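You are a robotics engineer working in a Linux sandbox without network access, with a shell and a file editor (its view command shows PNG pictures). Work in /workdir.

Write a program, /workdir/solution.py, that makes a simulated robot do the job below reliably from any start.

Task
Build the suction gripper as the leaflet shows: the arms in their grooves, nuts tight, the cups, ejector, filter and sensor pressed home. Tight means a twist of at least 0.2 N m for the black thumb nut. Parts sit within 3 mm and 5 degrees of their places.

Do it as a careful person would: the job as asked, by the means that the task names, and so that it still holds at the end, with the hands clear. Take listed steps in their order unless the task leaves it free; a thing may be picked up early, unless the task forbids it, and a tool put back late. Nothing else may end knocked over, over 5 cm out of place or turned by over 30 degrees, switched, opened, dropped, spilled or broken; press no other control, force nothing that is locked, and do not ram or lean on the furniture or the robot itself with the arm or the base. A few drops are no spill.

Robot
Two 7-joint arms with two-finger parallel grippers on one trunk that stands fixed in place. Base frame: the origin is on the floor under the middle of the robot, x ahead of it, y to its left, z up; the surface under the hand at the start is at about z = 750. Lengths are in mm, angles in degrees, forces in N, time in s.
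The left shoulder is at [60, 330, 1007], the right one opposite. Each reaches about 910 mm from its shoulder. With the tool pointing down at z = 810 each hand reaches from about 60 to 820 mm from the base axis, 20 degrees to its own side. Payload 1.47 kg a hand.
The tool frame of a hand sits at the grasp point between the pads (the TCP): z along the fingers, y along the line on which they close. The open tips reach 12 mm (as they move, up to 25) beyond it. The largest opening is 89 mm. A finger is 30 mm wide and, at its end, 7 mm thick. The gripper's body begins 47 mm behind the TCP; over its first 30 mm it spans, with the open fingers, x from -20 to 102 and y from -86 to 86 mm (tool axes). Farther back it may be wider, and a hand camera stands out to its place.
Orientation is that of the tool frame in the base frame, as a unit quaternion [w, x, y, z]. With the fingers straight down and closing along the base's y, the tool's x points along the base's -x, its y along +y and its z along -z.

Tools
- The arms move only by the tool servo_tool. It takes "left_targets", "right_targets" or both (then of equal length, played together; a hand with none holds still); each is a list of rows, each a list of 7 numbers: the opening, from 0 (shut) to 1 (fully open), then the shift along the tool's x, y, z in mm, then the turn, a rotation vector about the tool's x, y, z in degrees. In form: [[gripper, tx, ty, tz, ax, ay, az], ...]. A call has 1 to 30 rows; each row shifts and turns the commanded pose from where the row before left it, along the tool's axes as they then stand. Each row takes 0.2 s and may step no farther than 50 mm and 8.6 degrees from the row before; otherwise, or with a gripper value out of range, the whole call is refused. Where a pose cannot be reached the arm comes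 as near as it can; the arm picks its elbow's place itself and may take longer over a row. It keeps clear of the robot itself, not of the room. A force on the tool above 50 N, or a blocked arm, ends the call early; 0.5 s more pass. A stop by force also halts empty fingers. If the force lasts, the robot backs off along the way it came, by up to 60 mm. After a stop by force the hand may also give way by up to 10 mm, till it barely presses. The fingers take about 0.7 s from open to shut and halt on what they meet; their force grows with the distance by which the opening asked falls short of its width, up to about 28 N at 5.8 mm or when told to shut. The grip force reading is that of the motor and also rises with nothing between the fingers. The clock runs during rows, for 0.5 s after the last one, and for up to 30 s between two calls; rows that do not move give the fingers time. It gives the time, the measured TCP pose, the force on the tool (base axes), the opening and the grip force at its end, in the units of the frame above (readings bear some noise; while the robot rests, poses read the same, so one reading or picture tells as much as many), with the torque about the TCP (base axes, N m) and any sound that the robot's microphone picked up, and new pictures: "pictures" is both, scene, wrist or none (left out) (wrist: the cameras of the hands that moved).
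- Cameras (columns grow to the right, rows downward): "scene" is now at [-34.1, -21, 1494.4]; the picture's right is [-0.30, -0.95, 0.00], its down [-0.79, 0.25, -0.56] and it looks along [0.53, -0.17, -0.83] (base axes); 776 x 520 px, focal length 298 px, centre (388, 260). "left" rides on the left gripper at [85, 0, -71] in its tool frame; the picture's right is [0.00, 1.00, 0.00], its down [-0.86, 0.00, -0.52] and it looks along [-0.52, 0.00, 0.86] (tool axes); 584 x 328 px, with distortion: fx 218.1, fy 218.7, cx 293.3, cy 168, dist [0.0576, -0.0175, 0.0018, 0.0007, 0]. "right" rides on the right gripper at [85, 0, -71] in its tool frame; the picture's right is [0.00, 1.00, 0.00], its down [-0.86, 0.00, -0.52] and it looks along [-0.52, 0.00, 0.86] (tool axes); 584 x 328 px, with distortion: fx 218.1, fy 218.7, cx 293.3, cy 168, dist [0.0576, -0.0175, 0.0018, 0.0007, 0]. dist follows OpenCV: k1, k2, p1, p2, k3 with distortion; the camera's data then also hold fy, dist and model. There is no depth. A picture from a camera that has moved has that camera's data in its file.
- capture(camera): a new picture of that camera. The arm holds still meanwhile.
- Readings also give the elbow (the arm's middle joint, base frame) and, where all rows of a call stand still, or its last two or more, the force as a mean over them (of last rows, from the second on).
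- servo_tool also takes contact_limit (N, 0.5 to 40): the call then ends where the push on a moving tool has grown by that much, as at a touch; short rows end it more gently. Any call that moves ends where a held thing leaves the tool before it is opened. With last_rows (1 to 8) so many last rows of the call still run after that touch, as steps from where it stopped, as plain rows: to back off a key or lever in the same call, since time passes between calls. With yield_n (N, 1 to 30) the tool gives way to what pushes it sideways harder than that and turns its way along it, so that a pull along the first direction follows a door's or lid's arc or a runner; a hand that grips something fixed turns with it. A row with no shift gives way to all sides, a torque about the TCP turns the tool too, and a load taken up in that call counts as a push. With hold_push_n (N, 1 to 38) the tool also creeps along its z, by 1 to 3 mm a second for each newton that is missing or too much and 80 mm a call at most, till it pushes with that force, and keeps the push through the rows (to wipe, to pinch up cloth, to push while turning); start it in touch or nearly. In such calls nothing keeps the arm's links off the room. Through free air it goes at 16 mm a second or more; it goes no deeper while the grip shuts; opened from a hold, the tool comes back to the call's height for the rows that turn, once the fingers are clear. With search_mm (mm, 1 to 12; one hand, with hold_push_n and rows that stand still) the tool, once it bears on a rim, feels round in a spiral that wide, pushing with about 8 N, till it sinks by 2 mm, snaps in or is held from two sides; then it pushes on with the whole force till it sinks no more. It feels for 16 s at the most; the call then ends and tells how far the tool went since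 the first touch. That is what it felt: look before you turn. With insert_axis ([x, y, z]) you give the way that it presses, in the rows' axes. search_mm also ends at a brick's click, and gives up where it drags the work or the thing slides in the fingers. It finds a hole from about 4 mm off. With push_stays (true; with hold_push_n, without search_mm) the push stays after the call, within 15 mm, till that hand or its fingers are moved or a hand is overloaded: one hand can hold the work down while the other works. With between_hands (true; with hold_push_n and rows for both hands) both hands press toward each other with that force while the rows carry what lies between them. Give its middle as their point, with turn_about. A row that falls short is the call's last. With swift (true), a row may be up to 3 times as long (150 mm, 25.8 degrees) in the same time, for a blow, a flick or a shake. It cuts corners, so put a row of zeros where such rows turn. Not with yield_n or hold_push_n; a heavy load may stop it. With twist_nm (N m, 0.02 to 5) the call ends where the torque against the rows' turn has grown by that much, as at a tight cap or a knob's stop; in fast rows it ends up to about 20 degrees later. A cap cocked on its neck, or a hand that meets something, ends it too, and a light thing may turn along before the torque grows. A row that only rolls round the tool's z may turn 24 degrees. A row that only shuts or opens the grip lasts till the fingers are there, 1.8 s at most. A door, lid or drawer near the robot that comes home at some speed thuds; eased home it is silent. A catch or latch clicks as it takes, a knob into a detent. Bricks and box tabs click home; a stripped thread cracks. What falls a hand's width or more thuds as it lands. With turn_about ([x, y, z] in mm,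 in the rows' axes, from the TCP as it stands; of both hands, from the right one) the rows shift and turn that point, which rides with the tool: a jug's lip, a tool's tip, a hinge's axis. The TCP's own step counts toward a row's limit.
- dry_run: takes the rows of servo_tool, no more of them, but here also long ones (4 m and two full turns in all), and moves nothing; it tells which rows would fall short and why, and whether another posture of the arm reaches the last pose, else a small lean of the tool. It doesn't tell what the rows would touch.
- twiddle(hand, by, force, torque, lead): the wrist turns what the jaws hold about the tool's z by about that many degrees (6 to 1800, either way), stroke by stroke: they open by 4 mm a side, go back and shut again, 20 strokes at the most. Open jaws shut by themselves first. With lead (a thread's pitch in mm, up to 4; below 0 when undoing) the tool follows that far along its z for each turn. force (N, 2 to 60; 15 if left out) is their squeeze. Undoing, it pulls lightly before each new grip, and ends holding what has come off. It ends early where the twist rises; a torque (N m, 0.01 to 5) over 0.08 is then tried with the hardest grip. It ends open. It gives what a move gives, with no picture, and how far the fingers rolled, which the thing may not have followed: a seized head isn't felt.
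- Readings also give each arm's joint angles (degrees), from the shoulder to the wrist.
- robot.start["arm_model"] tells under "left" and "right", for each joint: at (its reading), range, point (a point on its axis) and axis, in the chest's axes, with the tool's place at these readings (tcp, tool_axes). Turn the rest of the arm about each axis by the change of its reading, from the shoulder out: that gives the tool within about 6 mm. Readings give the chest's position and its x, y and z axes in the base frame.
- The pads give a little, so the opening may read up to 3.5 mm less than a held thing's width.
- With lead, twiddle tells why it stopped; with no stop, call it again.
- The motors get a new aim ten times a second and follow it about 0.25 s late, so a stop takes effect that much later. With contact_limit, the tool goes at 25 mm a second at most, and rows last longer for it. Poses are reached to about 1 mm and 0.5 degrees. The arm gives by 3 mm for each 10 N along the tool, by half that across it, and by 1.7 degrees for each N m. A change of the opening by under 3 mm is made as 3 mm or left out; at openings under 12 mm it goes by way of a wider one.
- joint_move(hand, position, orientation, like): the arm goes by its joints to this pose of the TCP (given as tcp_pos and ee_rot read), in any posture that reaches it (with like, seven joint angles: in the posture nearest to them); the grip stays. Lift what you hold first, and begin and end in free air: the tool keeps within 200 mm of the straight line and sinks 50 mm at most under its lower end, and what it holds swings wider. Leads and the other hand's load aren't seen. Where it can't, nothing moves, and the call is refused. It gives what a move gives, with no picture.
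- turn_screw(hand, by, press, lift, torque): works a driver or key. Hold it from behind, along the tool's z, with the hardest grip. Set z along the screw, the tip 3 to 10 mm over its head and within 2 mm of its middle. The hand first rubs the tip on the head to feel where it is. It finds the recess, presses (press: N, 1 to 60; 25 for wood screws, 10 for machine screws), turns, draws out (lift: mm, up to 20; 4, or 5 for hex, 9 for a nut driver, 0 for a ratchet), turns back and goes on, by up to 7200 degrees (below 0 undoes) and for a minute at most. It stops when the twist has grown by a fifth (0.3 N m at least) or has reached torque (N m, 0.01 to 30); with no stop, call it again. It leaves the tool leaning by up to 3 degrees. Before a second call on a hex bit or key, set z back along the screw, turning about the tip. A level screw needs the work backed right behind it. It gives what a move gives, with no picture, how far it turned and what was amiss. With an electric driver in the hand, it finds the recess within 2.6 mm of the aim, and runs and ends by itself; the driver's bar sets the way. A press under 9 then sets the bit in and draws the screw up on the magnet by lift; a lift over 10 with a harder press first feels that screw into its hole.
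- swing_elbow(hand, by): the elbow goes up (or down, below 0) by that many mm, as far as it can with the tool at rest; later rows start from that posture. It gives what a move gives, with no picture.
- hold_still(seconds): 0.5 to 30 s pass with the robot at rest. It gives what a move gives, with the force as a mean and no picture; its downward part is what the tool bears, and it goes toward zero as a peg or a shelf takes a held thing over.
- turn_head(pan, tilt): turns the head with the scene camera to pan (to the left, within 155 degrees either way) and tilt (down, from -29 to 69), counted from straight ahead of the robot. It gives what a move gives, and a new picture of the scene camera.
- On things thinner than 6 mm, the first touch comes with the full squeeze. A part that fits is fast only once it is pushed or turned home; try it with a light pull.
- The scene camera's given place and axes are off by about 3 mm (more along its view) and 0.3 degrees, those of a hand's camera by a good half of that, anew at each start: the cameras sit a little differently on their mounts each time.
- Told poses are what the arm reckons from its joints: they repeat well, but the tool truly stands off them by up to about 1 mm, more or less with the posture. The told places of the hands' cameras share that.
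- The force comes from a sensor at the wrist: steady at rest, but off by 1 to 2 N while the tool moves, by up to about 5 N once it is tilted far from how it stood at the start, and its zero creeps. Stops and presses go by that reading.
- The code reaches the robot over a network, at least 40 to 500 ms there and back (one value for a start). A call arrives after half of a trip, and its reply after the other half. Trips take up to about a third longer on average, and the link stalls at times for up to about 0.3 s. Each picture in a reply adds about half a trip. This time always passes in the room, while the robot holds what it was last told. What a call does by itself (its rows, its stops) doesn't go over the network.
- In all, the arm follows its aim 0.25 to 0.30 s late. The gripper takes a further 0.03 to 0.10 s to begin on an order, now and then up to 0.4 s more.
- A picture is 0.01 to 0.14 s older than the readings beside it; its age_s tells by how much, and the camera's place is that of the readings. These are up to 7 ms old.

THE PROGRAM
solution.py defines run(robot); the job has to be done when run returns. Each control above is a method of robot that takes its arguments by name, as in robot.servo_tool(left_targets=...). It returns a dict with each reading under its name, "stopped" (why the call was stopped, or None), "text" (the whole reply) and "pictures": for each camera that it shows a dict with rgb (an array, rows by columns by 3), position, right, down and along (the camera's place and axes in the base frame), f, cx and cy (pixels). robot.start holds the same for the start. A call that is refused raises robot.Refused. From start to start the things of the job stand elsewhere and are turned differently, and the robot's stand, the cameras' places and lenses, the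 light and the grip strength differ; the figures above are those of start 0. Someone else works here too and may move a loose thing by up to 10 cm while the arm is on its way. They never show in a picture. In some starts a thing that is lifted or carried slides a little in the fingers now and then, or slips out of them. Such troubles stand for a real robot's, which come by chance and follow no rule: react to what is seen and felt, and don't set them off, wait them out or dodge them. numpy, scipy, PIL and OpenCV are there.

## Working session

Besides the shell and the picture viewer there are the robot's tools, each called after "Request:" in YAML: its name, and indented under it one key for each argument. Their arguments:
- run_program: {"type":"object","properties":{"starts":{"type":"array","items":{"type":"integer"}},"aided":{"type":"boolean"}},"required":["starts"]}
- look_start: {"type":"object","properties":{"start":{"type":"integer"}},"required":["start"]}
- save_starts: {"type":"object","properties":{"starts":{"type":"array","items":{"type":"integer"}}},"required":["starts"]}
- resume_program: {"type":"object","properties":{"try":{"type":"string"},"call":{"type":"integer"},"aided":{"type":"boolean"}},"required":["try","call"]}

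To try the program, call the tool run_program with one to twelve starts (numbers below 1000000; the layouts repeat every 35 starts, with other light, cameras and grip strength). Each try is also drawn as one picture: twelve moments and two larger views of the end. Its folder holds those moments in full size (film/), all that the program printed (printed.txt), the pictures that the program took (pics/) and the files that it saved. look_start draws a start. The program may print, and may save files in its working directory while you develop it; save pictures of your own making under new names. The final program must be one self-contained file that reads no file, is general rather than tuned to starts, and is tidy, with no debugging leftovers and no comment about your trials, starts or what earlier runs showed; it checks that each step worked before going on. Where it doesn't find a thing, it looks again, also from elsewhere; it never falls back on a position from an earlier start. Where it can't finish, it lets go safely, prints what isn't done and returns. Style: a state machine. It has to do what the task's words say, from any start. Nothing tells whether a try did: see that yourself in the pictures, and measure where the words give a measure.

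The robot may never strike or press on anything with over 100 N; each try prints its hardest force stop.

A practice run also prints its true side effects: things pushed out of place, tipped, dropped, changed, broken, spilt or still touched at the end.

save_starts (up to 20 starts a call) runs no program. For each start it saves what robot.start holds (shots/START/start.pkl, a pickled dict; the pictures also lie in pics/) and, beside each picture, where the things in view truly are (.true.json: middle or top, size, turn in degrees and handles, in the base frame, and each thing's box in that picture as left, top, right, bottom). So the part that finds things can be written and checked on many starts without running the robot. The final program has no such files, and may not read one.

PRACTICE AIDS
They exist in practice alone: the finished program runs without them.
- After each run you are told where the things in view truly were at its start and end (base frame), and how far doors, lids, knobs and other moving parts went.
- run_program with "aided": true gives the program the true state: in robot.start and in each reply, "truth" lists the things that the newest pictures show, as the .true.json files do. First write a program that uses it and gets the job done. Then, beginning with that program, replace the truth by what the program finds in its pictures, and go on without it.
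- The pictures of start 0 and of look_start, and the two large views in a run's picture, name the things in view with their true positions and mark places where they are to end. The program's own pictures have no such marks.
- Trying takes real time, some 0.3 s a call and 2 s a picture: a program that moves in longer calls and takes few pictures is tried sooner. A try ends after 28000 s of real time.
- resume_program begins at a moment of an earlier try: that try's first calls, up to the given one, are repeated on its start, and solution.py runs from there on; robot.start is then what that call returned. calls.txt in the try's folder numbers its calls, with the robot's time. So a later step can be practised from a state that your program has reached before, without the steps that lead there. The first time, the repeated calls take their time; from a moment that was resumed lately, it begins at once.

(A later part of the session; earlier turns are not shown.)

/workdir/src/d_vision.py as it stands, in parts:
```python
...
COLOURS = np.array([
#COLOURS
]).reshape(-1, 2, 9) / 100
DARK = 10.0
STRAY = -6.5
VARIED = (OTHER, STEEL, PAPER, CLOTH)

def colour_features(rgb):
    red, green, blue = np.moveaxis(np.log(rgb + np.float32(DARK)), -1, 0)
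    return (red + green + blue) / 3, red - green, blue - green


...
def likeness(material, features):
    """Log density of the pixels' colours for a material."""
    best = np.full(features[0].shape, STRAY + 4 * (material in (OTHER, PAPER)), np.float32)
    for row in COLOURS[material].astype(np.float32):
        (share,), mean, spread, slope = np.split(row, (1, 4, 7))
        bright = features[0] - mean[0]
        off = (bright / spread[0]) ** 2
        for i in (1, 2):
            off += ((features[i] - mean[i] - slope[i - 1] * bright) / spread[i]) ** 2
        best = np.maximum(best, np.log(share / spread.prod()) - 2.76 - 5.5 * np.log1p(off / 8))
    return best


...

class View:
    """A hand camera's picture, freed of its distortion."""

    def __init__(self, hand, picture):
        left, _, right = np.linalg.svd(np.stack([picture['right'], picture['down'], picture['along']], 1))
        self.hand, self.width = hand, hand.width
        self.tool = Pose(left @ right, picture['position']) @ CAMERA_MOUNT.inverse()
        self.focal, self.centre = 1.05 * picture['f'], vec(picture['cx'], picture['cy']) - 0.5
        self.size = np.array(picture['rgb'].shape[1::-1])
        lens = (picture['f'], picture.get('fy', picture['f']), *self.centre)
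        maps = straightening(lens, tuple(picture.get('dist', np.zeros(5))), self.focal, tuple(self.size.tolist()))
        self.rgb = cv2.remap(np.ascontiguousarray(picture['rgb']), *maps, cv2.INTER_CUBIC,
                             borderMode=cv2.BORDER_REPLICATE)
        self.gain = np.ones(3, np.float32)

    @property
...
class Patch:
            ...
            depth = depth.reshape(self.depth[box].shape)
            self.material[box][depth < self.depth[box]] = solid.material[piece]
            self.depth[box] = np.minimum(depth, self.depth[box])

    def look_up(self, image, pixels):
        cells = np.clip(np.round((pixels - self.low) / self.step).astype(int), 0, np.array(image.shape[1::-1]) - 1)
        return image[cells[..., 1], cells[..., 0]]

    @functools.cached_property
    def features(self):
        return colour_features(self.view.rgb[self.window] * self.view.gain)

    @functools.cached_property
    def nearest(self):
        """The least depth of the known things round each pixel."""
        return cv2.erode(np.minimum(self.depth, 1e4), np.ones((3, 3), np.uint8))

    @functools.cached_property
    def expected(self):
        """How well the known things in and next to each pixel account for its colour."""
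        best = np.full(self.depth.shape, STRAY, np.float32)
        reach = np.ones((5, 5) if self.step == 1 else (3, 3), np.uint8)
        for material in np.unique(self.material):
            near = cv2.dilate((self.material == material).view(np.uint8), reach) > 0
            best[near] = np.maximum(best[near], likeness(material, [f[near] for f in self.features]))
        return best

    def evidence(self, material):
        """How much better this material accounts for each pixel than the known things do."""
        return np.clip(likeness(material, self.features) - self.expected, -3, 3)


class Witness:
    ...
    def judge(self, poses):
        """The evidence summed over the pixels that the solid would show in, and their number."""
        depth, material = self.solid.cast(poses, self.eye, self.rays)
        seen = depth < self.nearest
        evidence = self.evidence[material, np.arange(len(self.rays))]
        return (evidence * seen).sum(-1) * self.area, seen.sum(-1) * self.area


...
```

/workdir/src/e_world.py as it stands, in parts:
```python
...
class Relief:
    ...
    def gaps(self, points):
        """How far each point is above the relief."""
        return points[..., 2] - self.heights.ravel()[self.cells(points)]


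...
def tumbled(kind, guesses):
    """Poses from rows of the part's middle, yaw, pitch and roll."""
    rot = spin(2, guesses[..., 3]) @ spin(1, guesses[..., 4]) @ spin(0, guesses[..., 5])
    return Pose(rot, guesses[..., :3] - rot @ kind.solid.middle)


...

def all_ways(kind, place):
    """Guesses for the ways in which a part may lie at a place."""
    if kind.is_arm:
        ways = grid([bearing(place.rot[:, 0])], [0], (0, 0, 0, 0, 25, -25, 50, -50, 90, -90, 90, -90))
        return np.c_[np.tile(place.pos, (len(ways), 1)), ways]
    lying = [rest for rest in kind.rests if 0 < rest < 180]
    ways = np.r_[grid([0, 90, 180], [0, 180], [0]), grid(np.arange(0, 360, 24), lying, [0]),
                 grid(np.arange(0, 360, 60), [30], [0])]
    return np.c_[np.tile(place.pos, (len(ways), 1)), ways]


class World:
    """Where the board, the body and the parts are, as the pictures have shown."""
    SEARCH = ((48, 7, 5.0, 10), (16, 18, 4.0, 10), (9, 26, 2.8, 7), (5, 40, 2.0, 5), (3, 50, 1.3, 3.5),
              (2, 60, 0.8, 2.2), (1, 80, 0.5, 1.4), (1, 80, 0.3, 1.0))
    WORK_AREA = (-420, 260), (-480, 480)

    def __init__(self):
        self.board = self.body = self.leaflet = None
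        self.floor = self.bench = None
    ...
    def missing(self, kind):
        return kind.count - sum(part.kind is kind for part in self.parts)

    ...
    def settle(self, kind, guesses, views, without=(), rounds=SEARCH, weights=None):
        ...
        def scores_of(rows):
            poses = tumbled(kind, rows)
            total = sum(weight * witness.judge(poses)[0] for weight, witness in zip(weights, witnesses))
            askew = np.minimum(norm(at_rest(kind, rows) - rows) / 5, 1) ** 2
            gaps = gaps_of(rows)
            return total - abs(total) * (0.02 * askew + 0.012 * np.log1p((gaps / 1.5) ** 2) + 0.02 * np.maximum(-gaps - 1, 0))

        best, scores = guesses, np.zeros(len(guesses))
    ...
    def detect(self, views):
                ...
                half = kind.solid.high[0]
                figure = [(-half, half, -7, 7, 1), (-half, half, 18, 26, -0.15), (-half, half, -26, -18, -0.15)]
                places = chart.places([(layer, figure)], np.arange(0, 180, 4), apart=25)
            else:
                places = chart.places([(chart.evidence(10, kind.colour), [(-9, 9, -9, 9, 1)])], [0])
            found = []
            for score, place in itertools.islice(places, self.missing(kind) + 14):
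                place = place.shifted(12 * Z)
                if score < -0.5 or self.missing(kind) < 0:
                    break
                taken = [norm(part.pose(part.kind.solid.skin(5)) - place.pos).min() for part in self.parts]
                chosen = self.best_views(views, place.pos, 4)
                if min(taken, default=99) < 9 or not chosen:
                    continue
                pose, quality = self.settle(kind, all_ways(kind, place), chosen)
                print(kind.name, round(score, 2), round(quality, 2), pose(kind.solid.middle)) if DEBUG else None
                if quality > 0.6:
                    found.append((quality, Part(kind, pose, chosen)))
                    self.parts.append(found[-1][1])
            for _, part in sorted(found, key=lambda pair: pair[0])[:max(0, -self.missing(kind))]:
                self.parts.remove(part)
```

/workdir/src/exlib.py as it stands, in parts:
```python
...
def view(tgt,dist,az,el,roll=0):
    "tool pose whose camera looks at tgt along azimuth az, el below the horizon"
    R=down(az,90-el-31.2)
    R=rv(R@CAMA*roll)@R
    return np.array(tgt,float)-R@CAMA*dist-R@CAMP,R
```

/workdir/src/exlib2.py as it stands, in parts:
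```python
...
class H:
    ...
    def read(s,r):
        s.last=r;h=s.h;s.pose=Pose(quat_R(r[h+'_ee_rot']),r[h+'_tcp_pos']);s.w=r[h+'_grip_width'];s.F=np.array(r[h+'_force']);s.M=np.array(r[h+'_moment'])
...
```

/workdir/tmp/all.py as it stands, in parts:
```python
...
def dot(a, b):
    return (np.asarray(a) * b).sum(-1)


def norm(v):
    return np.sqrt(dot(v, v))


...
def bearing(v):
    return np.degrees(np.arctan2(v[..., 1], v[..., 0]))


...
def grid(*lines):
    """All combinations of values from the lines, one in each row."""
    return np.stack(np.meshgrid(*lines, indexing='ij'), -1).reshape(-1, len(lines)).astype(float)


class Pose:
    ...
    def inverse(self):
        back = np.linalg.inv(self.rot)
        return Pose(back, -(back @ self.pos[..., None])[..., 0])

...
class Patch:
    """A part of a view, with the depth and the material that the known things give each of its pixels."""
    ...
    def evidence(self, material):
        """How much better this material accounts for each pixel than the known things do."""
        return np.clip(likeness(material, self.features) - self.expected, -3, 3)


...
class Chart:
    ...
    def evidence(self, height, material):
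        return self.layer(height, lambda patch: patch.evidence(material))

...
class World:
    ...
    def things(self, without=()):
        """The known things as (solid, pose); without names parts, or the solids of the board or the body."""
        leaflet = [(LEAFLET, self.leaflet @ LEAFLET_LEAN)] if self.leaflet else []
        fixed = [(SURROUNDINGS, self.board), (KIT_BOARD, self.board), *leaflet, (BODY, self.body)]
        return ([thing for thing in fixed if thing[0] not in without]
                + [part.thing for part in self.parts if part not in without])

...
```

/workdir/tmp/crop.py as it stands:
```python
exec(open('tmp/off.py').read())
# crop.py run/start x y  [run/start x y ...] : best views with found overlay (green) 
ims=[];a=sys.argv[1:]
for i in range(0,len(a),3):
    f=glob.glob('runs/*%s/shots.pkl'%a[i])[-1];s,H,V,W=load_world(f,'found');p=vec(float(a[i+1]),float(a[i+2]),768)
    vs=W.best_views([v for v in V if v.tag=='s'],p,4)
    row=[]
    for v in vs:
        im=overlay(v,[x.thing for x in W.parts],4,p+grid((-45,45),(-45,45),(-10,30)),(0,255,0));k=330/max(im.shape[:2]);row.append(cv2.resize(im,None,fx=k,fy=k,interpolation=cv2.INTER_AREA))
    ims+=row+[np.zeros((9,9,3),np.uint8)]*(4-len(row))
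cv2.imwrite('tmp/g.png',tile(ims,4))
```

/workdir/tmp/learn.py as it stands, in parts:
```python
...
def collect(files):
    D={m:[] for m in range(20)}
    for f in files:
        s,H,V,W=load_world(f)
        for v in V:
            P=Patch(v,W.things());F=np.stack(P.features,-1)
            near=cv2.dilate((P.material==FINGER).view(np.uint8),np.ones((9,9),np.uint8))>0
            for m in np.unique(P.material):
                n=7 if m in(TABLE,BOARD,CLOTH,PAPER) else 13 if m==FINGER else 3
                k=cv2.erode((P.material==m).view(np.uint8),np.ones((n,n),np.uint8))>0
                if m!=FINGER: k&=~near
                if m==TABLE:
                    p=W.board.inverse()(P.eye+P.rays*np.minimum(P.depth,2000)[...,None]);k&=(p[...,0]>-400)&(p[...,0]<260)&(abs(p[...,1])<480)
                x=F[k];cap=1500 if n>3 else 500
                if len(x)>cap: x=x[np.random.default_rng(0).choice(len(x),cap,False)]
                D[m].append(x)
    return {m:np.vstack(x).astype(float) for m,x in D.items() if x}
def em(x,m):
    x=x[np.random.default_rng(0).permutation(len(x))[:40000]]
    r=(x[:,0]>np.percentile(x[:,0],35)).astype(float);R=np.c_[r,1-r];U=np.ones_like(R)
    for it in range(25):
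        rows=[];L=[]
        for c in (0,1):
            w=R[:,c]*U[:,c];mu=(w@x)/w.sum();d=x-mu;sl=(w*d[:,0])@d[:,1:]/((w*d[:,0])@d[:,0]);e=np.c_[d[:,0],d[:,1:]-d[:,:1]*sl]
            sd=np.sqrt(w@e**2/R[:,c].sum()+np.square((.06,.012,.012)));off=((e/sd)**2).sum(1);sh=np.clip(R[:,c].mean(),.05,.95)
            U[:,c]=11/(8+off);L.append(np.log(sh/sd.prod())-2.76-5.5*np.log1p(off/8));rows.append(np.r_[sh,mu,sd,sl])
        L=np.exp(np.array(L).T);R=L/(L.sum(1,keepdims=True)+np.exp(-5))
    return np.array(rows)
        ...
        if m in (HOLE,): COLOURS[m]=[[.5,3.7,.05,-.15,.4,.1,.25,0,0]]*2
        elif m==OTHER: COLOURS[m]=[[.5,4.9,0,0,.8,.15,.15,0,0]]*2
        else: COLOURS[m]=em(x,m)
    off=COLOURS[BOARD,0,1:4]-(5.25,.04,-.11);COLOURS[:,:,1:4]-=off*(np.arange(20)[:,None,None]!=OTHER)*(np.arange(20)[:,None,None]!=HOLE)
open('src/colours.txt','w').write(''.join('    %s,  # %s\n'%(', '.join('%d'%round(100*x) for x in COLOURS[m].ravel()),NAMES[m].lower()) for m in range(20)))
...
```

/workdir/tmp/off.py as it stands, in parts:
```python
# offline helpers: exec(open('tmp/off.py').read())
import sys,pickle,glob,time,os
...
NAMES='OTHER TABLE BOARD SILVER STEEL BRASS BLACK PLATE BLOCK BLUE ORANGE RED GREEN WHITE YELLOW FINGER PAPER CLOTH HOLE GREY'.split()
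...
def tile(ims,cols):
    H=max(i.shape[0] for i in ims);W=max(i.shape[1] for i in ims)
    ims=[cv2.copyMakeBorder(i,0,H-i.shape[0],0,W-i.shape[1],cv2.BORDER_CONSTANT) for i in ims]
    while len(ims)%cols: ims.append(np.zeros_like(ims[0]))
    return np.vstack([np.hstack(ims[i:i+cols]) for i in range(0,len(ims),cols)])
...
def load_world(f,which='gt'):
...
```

View /workdir/tmp/g.png

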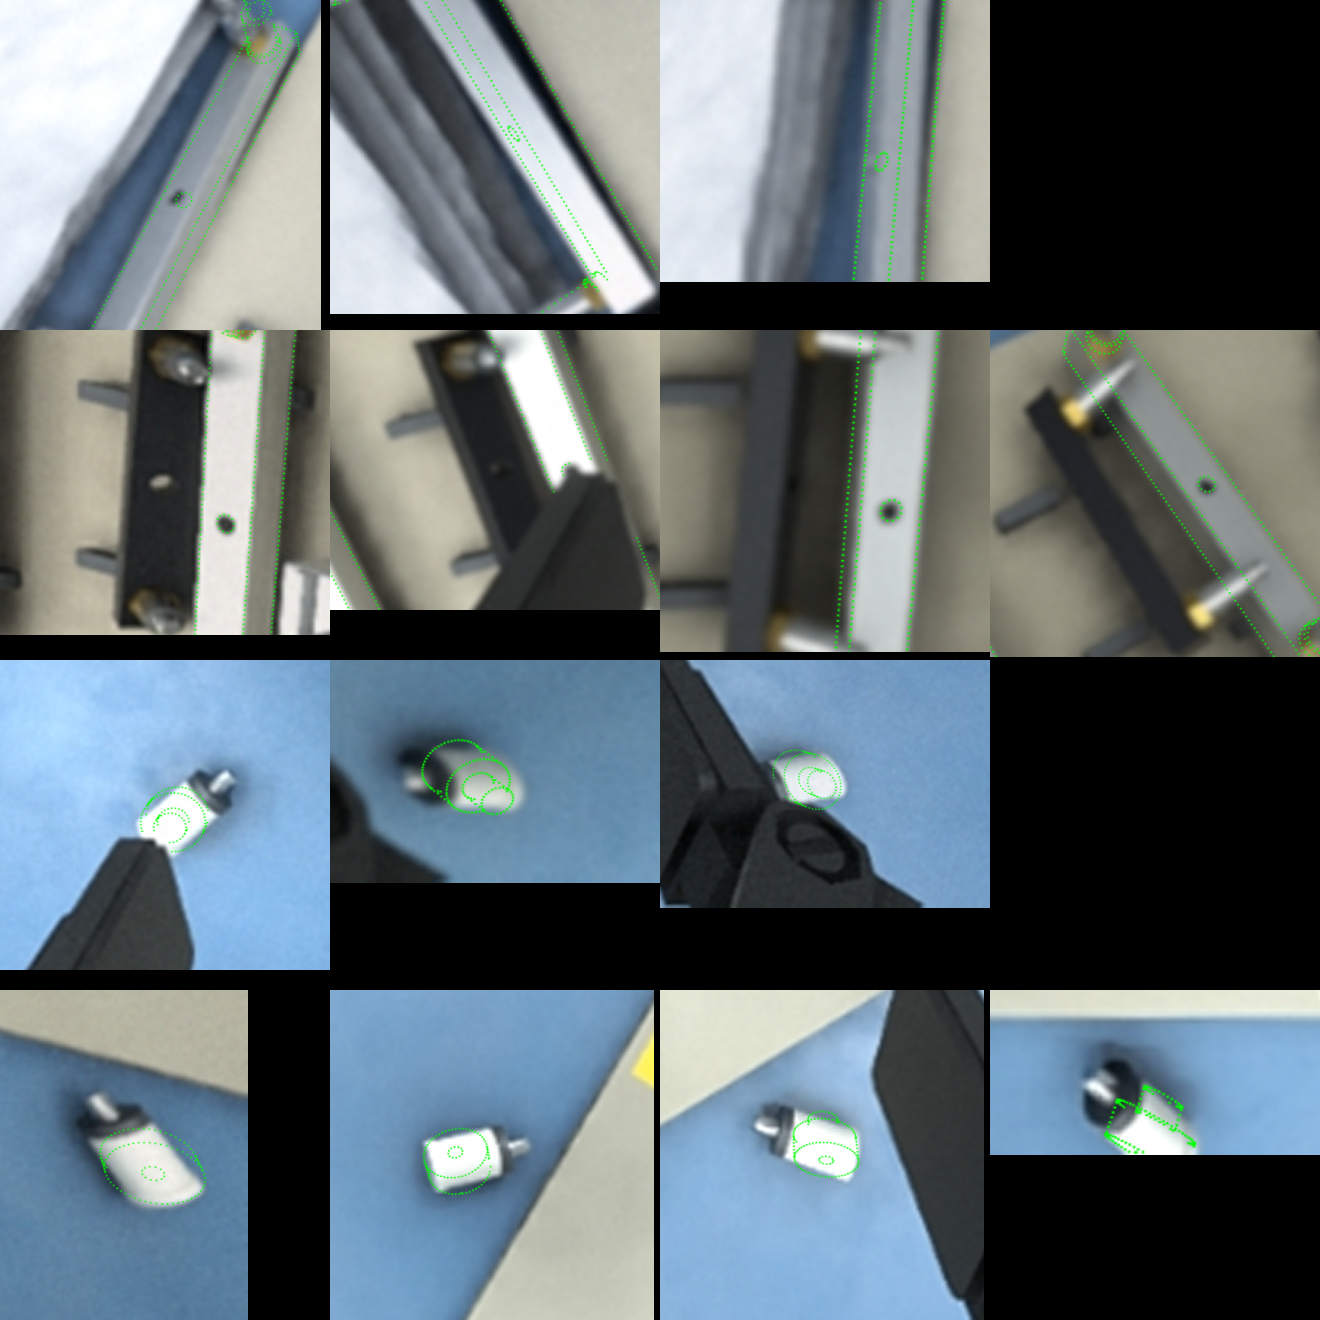

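```bash
cd /workdir && python - <<'E'
s=open('src/d_vision.py').read()
s=s.replace('''        """How well the known things in and next to each pixel account for its colour."""
        best = np.full(self.depth.shape, STRAY, np.float32)
        reach = np.ones((5, 5) if self.step == 1 else (3, 3), np.uint8)
        for material in np.unique(self.material):
            near = cv2.dilate((self.material == material).view(np.uint8), reach) > 0
            best[near] = np.maximum(best[near], likeness(material, [f[near] for f in self.features]))
        return best
''','''        """How well the known things in and next to each pixel, or else anything unknown, account for its colour."""
        best = self.likeness.max(0) - 3
        reach = np.ones((5, 5) if self.step == 1 else (3, 3), np.uint8)
        for material in np.unique(self.material):
            near = cv2.dilate((self.material == material).view(np.uint8), reach) > 0
            np.maximum(best, self.likeness[material], out=best, where=near)
        return best
''')
s=s.replace('''    @functools.cached_property
    def nearest(self):''','''    @functools.cached_property
    def likeness(self):
        return np.array([likeness(material, self.features) for material in range(len(COLOURS))])

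    @functools.cached_property
    def nearest(self):''')
s=s.replace("return np.clip(likeness(material, self.features) - self.expected, -3, 3)","return np.maximum(self.likeness[material] - self.expected, -3)")
s=s.replace("STRAY + 4 * (material in (OTHER, PAPER))","-np.inf").replace("STRAY = -6.5\n","")
open('src/d_vision.py','w').write(s)
s=open('tmp/learn.py').read()
s=s.replace("                x=F[k];cap=1500 if n>3 else 500\n","""                if m in (TABLE,BOARD):
                    close=cv2.dilate((~np.isin(P.material,(TABLE,BOARD,FINGER,OTHER,YELLOW))).view(np.uint8),np.ones((17,17),np.uint8))>0
                    k&=close|(np.random.default_rng(0).random(k.shape)<.12)
                x=F[k];cap=1500 if n>3 else 500
""").replace("n=7 if m in(TABLE,BOARD,CLOTH,PAPER)","n=5 if m in(TABLE,BOARD,CLOTH,PAPER)").replace("np.percentile(x[:,0],35)","np.percentile(x[:,0],12 if m in(TABLE,BOARD) else 35)")
s=s.replace("        else: COLOURS[m]=em(x,m)\n","""        elif m in (TABLE,BOARD):
            cut=np.percentile(x[:,0],10);a=em(x[x[:,0]>cut],m,1)[0];b=em(x[x[:,0]<=cut],m,1)[0];a[0]=.88;b[0]=.12;b[4]=.33;COLOURS[m]=a,b
        else: COLOURS[m]=em(x,m)
""").replace("def em(x,m):","def em(x,m,one=0):").replace("R=np.c_[r,1-r];","r=r*0+.5 if one else r;R=np.c_[r,1-r];")
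open('tmp/learn.py','w').write(s)
s=open('src/e_world.py').read()
s=s.replace("if score < -0.5 or self.missing(kind) < 0:","if score < -0.5:")
s=s.replace("if min(taken, default=99) < 9 or not chosen:","if min(taken, default=99) < 9 or not chosen or self.leaflet.inverse()(place.pos)[0] > 5:")
open('src/e_world.py','w').write(s)
E
python tmp/learn.py 'runs/011_start*/shots.pkl' 2 | head -4;  python tmp/surv.py 'runs/011_start*/shots.pkl'
```

```text
    50, 490, 0, 0, 80, 15, 15, 0, 0, 50, 490, 0, 0, 80, 15, 15, 0, 0,  # other
    88, 501, -24, 18, 14, 4, 2, 16, -11, 12, 459, -24, 19, 33, 4, 3, -2, 2,  # table
    88, 525, 4, -11, 13, 1, 1, 0, 1, 12, 478, 4, -11, 33, 2, 2, 1, -1,  # board
    82, 531, 0, -1, 28, 2, 2, 6, -2, 17, 499, 1, -7, 15, 2, 3, 0, 5,  # silver
350 0 True True [0. 4. 0.] board [1.31 0.28 0.61] 0.02 body [1.12 0.74 0.59] 0.08 leaf [1.46 4.77 0.67]
   2.8 14.7 s rms [ 3.64  3.05  5.25 53.99] mean [ 0.11  0.62  2.43 14.55]
      long arm err [1.12 0.82 3.31] tilt 1/0 dyaw 0
      long arm err [ 0.25  7.17 19.21] tilt 34/90 dyaw -4
      thumb nut err [-2.07  2.29  1.16] tilt 180/0 dyaw 0
      thumb nut err [2.1  2.91 4.93] tilt 90/0 dyaw 0
      filter err [-13.07  -8.31   0.27] tilt 89/90 dyaw -1
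361 11 True True [ 0. 18.  0.] board [-0.78 -0.19  0.31] -0.02 body [-0.73 -0.07  0.05] 0.02 leaf [-0.42  0.7   0.03]
   3.0 13.0 s rms [ 0.85  1.39  2.21 31.28] mean [-0.77 -0.55  1.26 11.18]
      long arm err [-0.95 -3.86  4.66] tilt 41/48 dyaw -1
      MISSED thumb nut [433.0, 32.0, 763.0]
      thumb nut err [-0.74  1.62  4.9 ] tilt 77/0 dyaw 0
      thumb nut err [-1.1  -2.04  4.35] tilt 88/0 dyaw 0
      FALSE thumb nut [791.9 336.  770. ]
363 13 True True [0. 0. 0.] board [0.46 0.41 0.16] 0.13 body [ 0.34  0.13 -0.  ] 0.17 leaf [0.17 4.29 0.11]
   3.5 15.4 s rms [ 0.78  0.84  1.3  24.97] mean [0.54 0.04 0.72 7.16]
      MISSED short arm [662.0, 150.0, 779.0]
      thumb nut err [ 1.29 -2.02  3.73] tilt 90/0 dyaw 0
      MISSED thumb nut [386.0, 191.0, 759.0]
      FALSE short arm [536.12 360.66 769.91]
      FALSE thumb nut [659.63 -94.13 779.64]
366 16 True True [4. 2. 0.] board [ 1.85 -0.15 -0.07] -0.02 body [ 1.68 -0.13 -0.26] 0.02 leaf [2.1  1.27 0.25]
   3.4 12.8 s rms [ 1.53  0.72  1.55 25.24] mean [ 1.45 -0.15  0.57  7.16]
      MISSED short arm [655.0, 138.0, 788.0]
      thumb nut err [2.16 1.96 4.55] tilt 91/0 dyaw 0
      MISSED thumb nut [434.0, 64.0, 763.0]
      FALSE short arm [528.3  309.9  769.54]
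      FALSE thumb nut [657.96 135.35 771.41]
373 23 True True [0. 4. 0.] board [1.19 0.29 0.61] -0.16 body [1.02 0.35 0.48] -0.09 leaf [ 1.   -3.73  0.52]
   3.3 13.8 s rms [1.1  0.59 1.08 0.56] mean [ 0.85 -0.03  1.01  0.07]
      MISSED short arm [652.0, 205.0, 786.0]
      MISSED thumb nut [418.0, 65.0, 759.0]
      MISSED thumb nut [552.0, 179.0, 767.0]
      MISSED blue cup [826.0, -415.0, 766.0]
      FALSE short arm [696.87 357.51 768.02]
      FALSE thumb nut [675.01 212.15 772.06]
      FALSE thumb nut [643.87 203.89 771.69]
382 32 True True [0. 2. 0.] board [ 0.01  0.72 -0.1 ] 0.01 body [-0.06  0.5  -0.06] 0.04 leaf None
   3.3 14.0 s rms [ 0.67  0.83  1.45 26.01] mean [-0.18  0.32  0.67  7.73]
      MISSED short arm [674.0, 88.0, 768.0]
      MISSED thumb nut [495.0, -6.0, 767.0]
      MISSED thumb nut [457.0, 128.0, 767.0]
      thumb nut err [ 0.9  -1.88  3.91] tilt 90/0 dyaw 0
      FALSE short arm [538.15 310.39 770.59]
      FALSE thumb nut [700.22 106.41 770.53]
      FALSE thumb nut [669.14 105.68 769.96]
```

```bash
cd /workdir && cat > tmp/ev.py <<'E'
exec(open('tmp/off.py').read())
ims=[]
for st,i in [a.split(':') for a in sys.argv[2:]]:
    s,H,V,W=load_world(glob.glob('runs/*%s/shots.pkl'%st)[-1]);W.parts=[];v=V[int(i)];P=Patch(v,W.things())
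    ims.append(np.clip(v.rgb*v.gain,0,255).astype(np.uint8)[...,::-1])
    for m in sys.argv[1].split(','):
        e=P.evidence(NAMES.index(m));ims.append(np.dstack([np.clip(-e*40,0,255),np.clip(e*85,0,255),np.clip(e*85,0,255)]).astype(np.uint8))
cv2.imwrite('tmp/g.png',tile(ims,1+len(sys.argv[1].split(','))))
E
python tmp/ev.py BLACK,SILVER start373:0 start373:2 start382:3 start363:1; cat src/colours.txt
```

```text
    50, 490, 0, 0, 80, 15, 15, 0, 0, 50, 490, 0, 0, 80, 15, 15, 0, 0,  # other
    88, 501, -24, 18, 14, 4, 2, 16, -11, 12, 459, -24, 19, 33, 4, 3, -2, 2,  # table
    88, 525, 4, -11, 13, 1, 1, 0, 1, 12, 478, 4, -11, 33, 2, 2, 1, -1,  # board
    82, 531, 0, -1, 28, 2, 2, 6, -2, 17, 499, 1, -7, 15, 2, 3, 0, 5,  # silver
    71, 508, -1, -1, 27, 2, 3, 6, -2, 26, 489, 2, -10, 17, 3, 5, -1, 6,  # steel
    76, 481, 14, -53, 31, 3, 11, -7, 28, 22, 445, 0, -34, 17, 8, 12, 32, -9,  # brass
    66, 441, -3, 3, 31, 3, 3, 5, -6, 32, 383, 0, -4, 25, 3, 5, 3, -3,  # black
    69, 460, -6, 7, 21, 2, 3, 5, -4, 31, 407, -5, 4, 26, 3, 4, 8, -13,  # plate
    31, 490, -25, 23, 25, 6, 4, 6, -6, 68, 469, -39, 30, 26, 4, 2, -3, -1,  # block
    60, 479, -46, 54, 14, 5, 3, 31, -25, 38, 444, -39, 52, 30, 6, 4, 15, -11,  # blue
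    80, 495, 54, -74, 12, 4, 7, -44, 95, 18, 437, 60, -70, 27, 5, 13, -12, 18,  # orange
    74, 479, 87, -7, 18, 6, 2, -53, 5, 23, 445, 80, -7, 23, 15, 6, -18, 11,  # red
    68, 474, -68, -43, 19, 8, 4, 43, 18, 31, 441, -61, -35, 33, 17, 9, 43, 17,  # green
    84, 547, 2, -4, 12, 2, 2, -1, 11, 16, 516, 1, -7, 13, 2, 3, 5, -2,  # white
    42, 520, 10, -80, 12, 3, 10, -17, 127, 57, 498, 10, -72, 22, 2, 12, -3, 32,  # yellow
    70, 401, -1, 0, 17, 3, 3, 3, -3, 29, 361, -5, 4, 38, 5, 4, -7, 7,  # finger
    82, 542, 2, -5, 15, 2, 2, 4, 0, 15, 463, -2, -1, 30, 5, 6, 7, -7,  # paper
    87, 533, 0, 0, 33, 2, 2, 4, -2, 9, 477, -23, 18, 32, 4, 3, -2, 0,  # cloth
    50, 370, 5, -15, 40, 10, 25, 0, 0, 50, 370, 5, -15, 40, 10, 25, 0, 0,  # hole
    60, 472, -3, 2, 16, 2, 2, 1, 0, 39, 420, -1, -3, 26, 3, 4, 2, -1,  # grey
```

View /workdir/tmp/g.png

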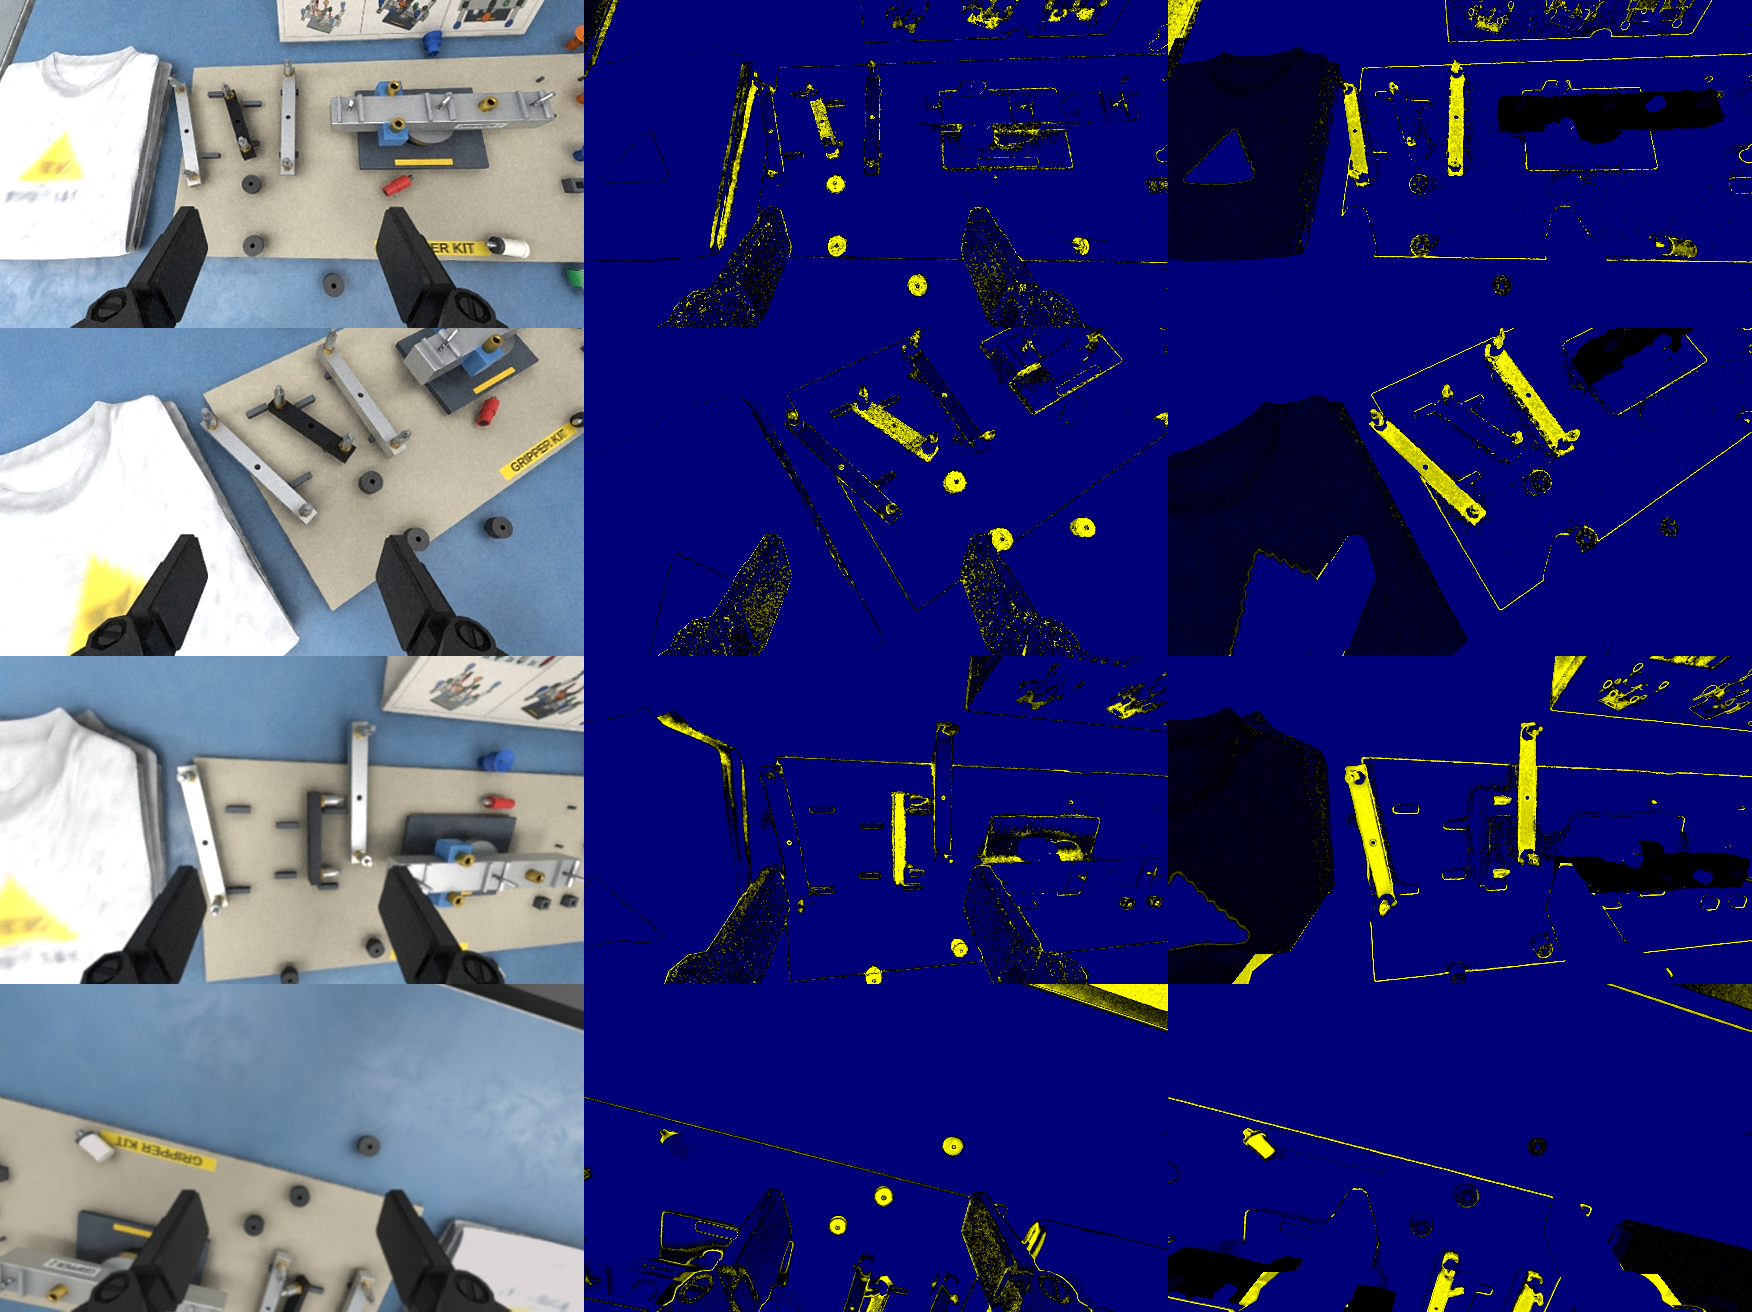

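```bash
cd /workdir && python - <<'E'
s=open('src/d_vision.py').read()
s=s.replace('''class View:
''','''def crisp(rgb):
    """The picture with each pixel of a blurred edge given the colour of the edge's nearer side."""
    image = cv2.GaussianBlur(rgb.astype(np.float32), (0, 0), 0.6)
    across_x, across_y = cv2.Sobel(image, -1, 1, 0), cv2.Sobel(image, -1, 0, 1)
    way = np.arctan2(2 * dot(across_x, across_y), dot(across_x, across_x) - dot(across_y, across_y)) / 2
    pixels = np.moveaxis(np.indices(way.shape, np.float32)[::-1], 0, -1)
    one, other = (cv2.remap(image, pixels + reach * np.dstack([np.cos(way), np.sin(way)]), None, cv2.INTER_LINEAR,
                            borderMode=cv2.BORDER_REPLICATE) - image for reach in (1.5, -1.5))
    nearer = np.where((norm(one) < norm(other))[..., None], one, other)
    return np.round(image + nearer * (dot(one, other) < 0)[..., None]).astype(np.uint8)


class View:
''')
s=s.replace("        self.gain = np.ones(3, np.float32)\n","        self.crisp, self.gain = crisp(self.rgb), np.ones(3, np.float32)\n")
s=s.replace("colour_features(self.view.rgb[self.window]","colour_features(self.view.crisp[self.window]")
s=s.replace('''        """The evidence summed over the pixels that the solid would show in, and their number."""''','''        """The evidence summed over the pixels that the solid would show in, and the number that it would cover."""''')
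s=s.replace("seen.sum(-1) * self.area","np.isfinite(depth).sum(-1) * self.area")
open('src/d_vision.py','w').write(s)
s=open('tmp/learn.py').read()
s=s.replace("        elif m==OTHER:","        elif m==CLOTH: COLOURS[m]=[[.8,5.33,0,0,.25,.02,.02,.04,-.02],[.2,4.4,-.01,0,.4,.03,.04,0,0]]\n        elif m==OTHER:")
open('tmp/learn.py','w').write(s)
s=open('src/e_world.py').read()
s=s.replace("""            return total - abs(total) * (0.02 * askew + 0.012 * np.log1p((gaps / 1.5) ** 2) + 0.02 * np.maximum(-gaps - 1, 0))
""","""            buried = np.maximum(-gaps - 1, 0) + np.maximum(-self.bench.gaps(poses(solid.middle)), 0)
            return total - abs(total) * (0.03 * askew + 0.02 * np.log1p((gaps / 1.5) ** 2) + 0.02 * buried)
""")
open('src/e_world.py','w').write(s)
E
python tmp/learn.py 'runs/011_start*/shots.pkl' 2 | head -8;  python tmp/surv.py 'runs/011_start*/shots.pkl'
```

```text
    50, 490, 0, 0, 80, 15, 15, 0, 0, 50, 490, 0, 0, 80, 15, 15, 0, 0,  # other
    88, 501, -24, 18, 14, 4, 2, 16, -11, 12, 458, -23, 19, 33, 4, 3, -1, 2,  # table
    88, 525, 4, -11, 12, 1, 1, 0, 0, 12, 477, 4, -11, 33, 2, 2, 1, -1,  # board
    81, 531, 0, -1, 29, 2, 2, 6, -2, 17, 498, 1, -8, 15, 2, 2, 0, 4,  # silver
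    67, 508, -1, -1, 29, 2, 2, 7, -3, 27, 486, 2, -10, 18, 3, 5, 0, 5,  # steel
    74, 480, 14, -52, 33, 3, 11, -8, 29, 23, 443, 1, -39, 15, 7, 11, 42, -36,  # brass
    67, 439, -3, 3, 33, 2, 3, 5, -6, 31, 378, 0, -4, 24, 3, 4, 3, -4,  # black
    63, 462, -6, 7, 19, 2, 2, 6, -6, 36, 407, -6, 4, 26, 3, 4, 7, -9,  # plate
350 0 True True [0. 0. 0.] board [1.31 0.28 0.61] 0.02 body [1.13 0.74 0.59] 0.08 leaf [3.1  3.45 0.67]
   3.3 18.8 s rms [ 3.47  2.35  1.3  48.11] mean [ 0.02 -0.16  1.   13.03]
      long arm err [-0.09  0.68  3.29] tilt 1/0 dyaw 0
      MISSED long arm [707.0, -22.0, 768.0]
      thumb nut err [-1.56  2.49  1.16] tilt 180/0 dyaw 0
      filter err [-12.13  -8.27   0.28] tilt 89/90 dyaw -2
      FALSE long arm [708.97  10.22 770.69]
361 11 True True [ 0. 18.  0.] board [-0.77 -0.19  0.31] -0.02 body [-0.73 -0.07  0.05] 0.02 leaf [ 1.01 -0.42  0.03]
   3.2 21.1 s rms [ 3.95  2.97  1.49 23.87] mean [-1.58 -0.81  0.88  6.08]
      thumb nut err [-0.12  2.87  4.61] tilt 89/0 dyaw 0
      MISSED filter [484.0, -417.0, 769.0]
      sensor err [-14.56 -10.49   0.36] tilt 90/90 dyaw 2
      FALSE filter [630.69 331.56 783.79]
363 13 True True [0. 0. 0.] board [0.45 0.42 0.16] 0.13 body [ 0.33  0.12 -0.  ] 0.17 leaf [1.07 0.8  0.1 ]
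   3.3 21.5 s rms [ 0.83  1.    1.88 26.91] mean [0.46 0.15 1.08 8.31]
      short arm err [-0.06  1.95  4.63] tilt 36/54 dyaw -1
      thumb nut err [ 1.5  -2.3   4.52] tilt 90/0 dyaw 0
      thumb nut err [-0.29 -1.18  2.35] tilt 50/0 dyaw 0
366 16 True True [ 4. -2.  0.] board [ 1.84 -0.14 -0.07] -0.02 body [ 1.67 -0.13 -0.26] 0.02 leaf [2.13 1.38 0.25]
   3.2 16.0 s rms [1.67 0.51 0.7  0.38] mean [ 1.6  -0.2   0.25  0.06]
      thumb nut err [2.39 0.82 2.14] tilt 90/90 dyaw 1
373 23 True True [0. 4. 0.] board [1.19 0.29 0.62] -0.16 body [1.03 0.35 0.49] -0.09 leaf [ 1.01 -3.73  0.52]
   3.3 18.1 s rms [1.27 0.51 0.83 1.21] mean [ 1.14  0.16  0.76 -0.16]
      short arm err [1.34 0.32 0.43] tilt 3/5 dyaw -3
      MISSED blue cup [826.0, -415.0, 766.0]
382 32 True True [0. 2. 0.] board [ 0.01  0.72 -0.09] 0.01 body [-0.06  0.5  -0.06] 0.04 leaf None
   3.2 19.6 s rms [3.16 2.78 0.81 1.32] mean [-1.02 -0.19  0.27  0.1 ]
      MISSED short arm [674.0, 88.0, 768.0]
      filter err [-11.71 -10.11   0.3 ] tilt 86/90 dyaw 6
      FALSE short arm [672.7  118.99 769.  ]
```

```bash
cd /workdir && python - <<'E'
s=open('src/e_world.py').read()
old=s[s.index("def all_ways"):s.index("class World")]
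new='''def all_ways(kind, place):
    """Guesses for the ways in which a part may lie with its coloured bulk at a place."""
    if kind.is_arm:
        ways = grid([bearing(place.rot[:, 0])], [0], (0, 0, 0, 20, -20, 40, -40, 55, -55, 90, -90, 90, -90))
    else:
        ways = np.r_[grid([0, 90, 180], [0, 180], [0]), grid(np.arange(0, 360, 60), [30], [0]),
                     grid(np.arange(0, 360, 24), [rest for rest in kind.rests if 0 < rest < 180], [0])]
    guesses = np.c_[np.tile(place.pos, (len(ways), 1)), ways]
    bulk = kind.solid.bounds[kind.solid.material == kind.colour].mean((0, 2))
    guesses[:, :3] += tumbled(kind, guesses).rot @ (kind.solid.middle - bulk)
    return guesses


'''
s=s.replace(old,new)
open('src/e_world.py','w').write(s)
E
python tmp/surv.py 'runs/011_start*/shots.pkl'; python tmp/crop.py start361 428 -148 start363 662 150 start373 826 -415 start363 386 191
```

```text
350 0 True True [0. 0. 0.] board [1.31 0.28 0.61] 0.02 body [1.13 0.74 0.59] 0.08 leaf [3.1  3.45 0.67]
   3.2 17.0 s rms [ 1.23  0.91  1.3  46.48] mean [ 0.94  0.57  1.04 12.14]
      long arm err [0.71 0.94 1.57] tilt 90/90 dyaw -5
      thumb nut err [-1.74  2.74  1.16] tilt 180/0 dyaw 0
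      short arm err [0.85 1.03 2.79] tilt 1/0 dyaw 1
361 11 True True [ 0. 18.  0.] board [-0.77 -0.19  0.31] -0.02 body [-0.73 -0.07  0.05] 0.02 leaf [ 1.01 -0.42  0.03]
   3.5 18.5 s rms [ 0.94  1.14  1.71 23.21] mean [-0.82 -0.27  0.95  6.  ]
      long arm err [-2.13 -2.72  2.93] tilt 42/48 dyaw 1
      thumb nut err [-0.54  2.76  5.48] tilt 90/0 dyaw 0
363 13 True True [0. 0. 0.] board [0.45 0.42 0.16] 0.13 body [ 0.33  0.12 -0.  ] 0.17 leaf [1.07 0.8  0.1 ]
   3.2 20.3 s rms [ 0.85  0.85  1.5  26.59] mean [ 0.52 -0.04  0.84  9.1 ]
      thumb nut err [ 1.49 -2.56  4.52] tilt 90/0 dyaw 0
      thumb nut err [ 0.9  -0.94  2.29] tilt 50/0 dyaw 0
366 16 True True [ 4. -2.  0.] board [ 1.84 -0.14 -0.07] -0.02 body [ 1.67 -0.13 -0.26] 0.02 leaf [2.13 1.38 0.25]
   3.3 17.6 s rms [1.63 0.77 0.45 0.93] mean [ 1.44 -0.45  0.12  0.16]
373 23 True True [0. 4. 0.] board [1.19 0.29 0.62] -0.16 body [1.03 0.35 0.49] -0.09 leaf [ 1.01 -3.73  0.52]
   3.0 20.6 s rms [1.34 0.63 0.9  0.63] mean [ 1.13  0.11  0.81 -0.  ]
      long arm err [2.87 1.27 0.5 ] tilt 0/0 dyaw 0
      MISSED blue cup [826.0, -415.0, 766.0]
382 32 True True [0. 2. 0.] board [ 0.01  0.72 -0.09] 0.01 body [-0.06  0.5  -0.06] 0.04 leaf None
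   3.3 22.1 s rms [0.34 0.85 0.55 0.54] mean [-0.03  0.6   0.24  0.28]
```

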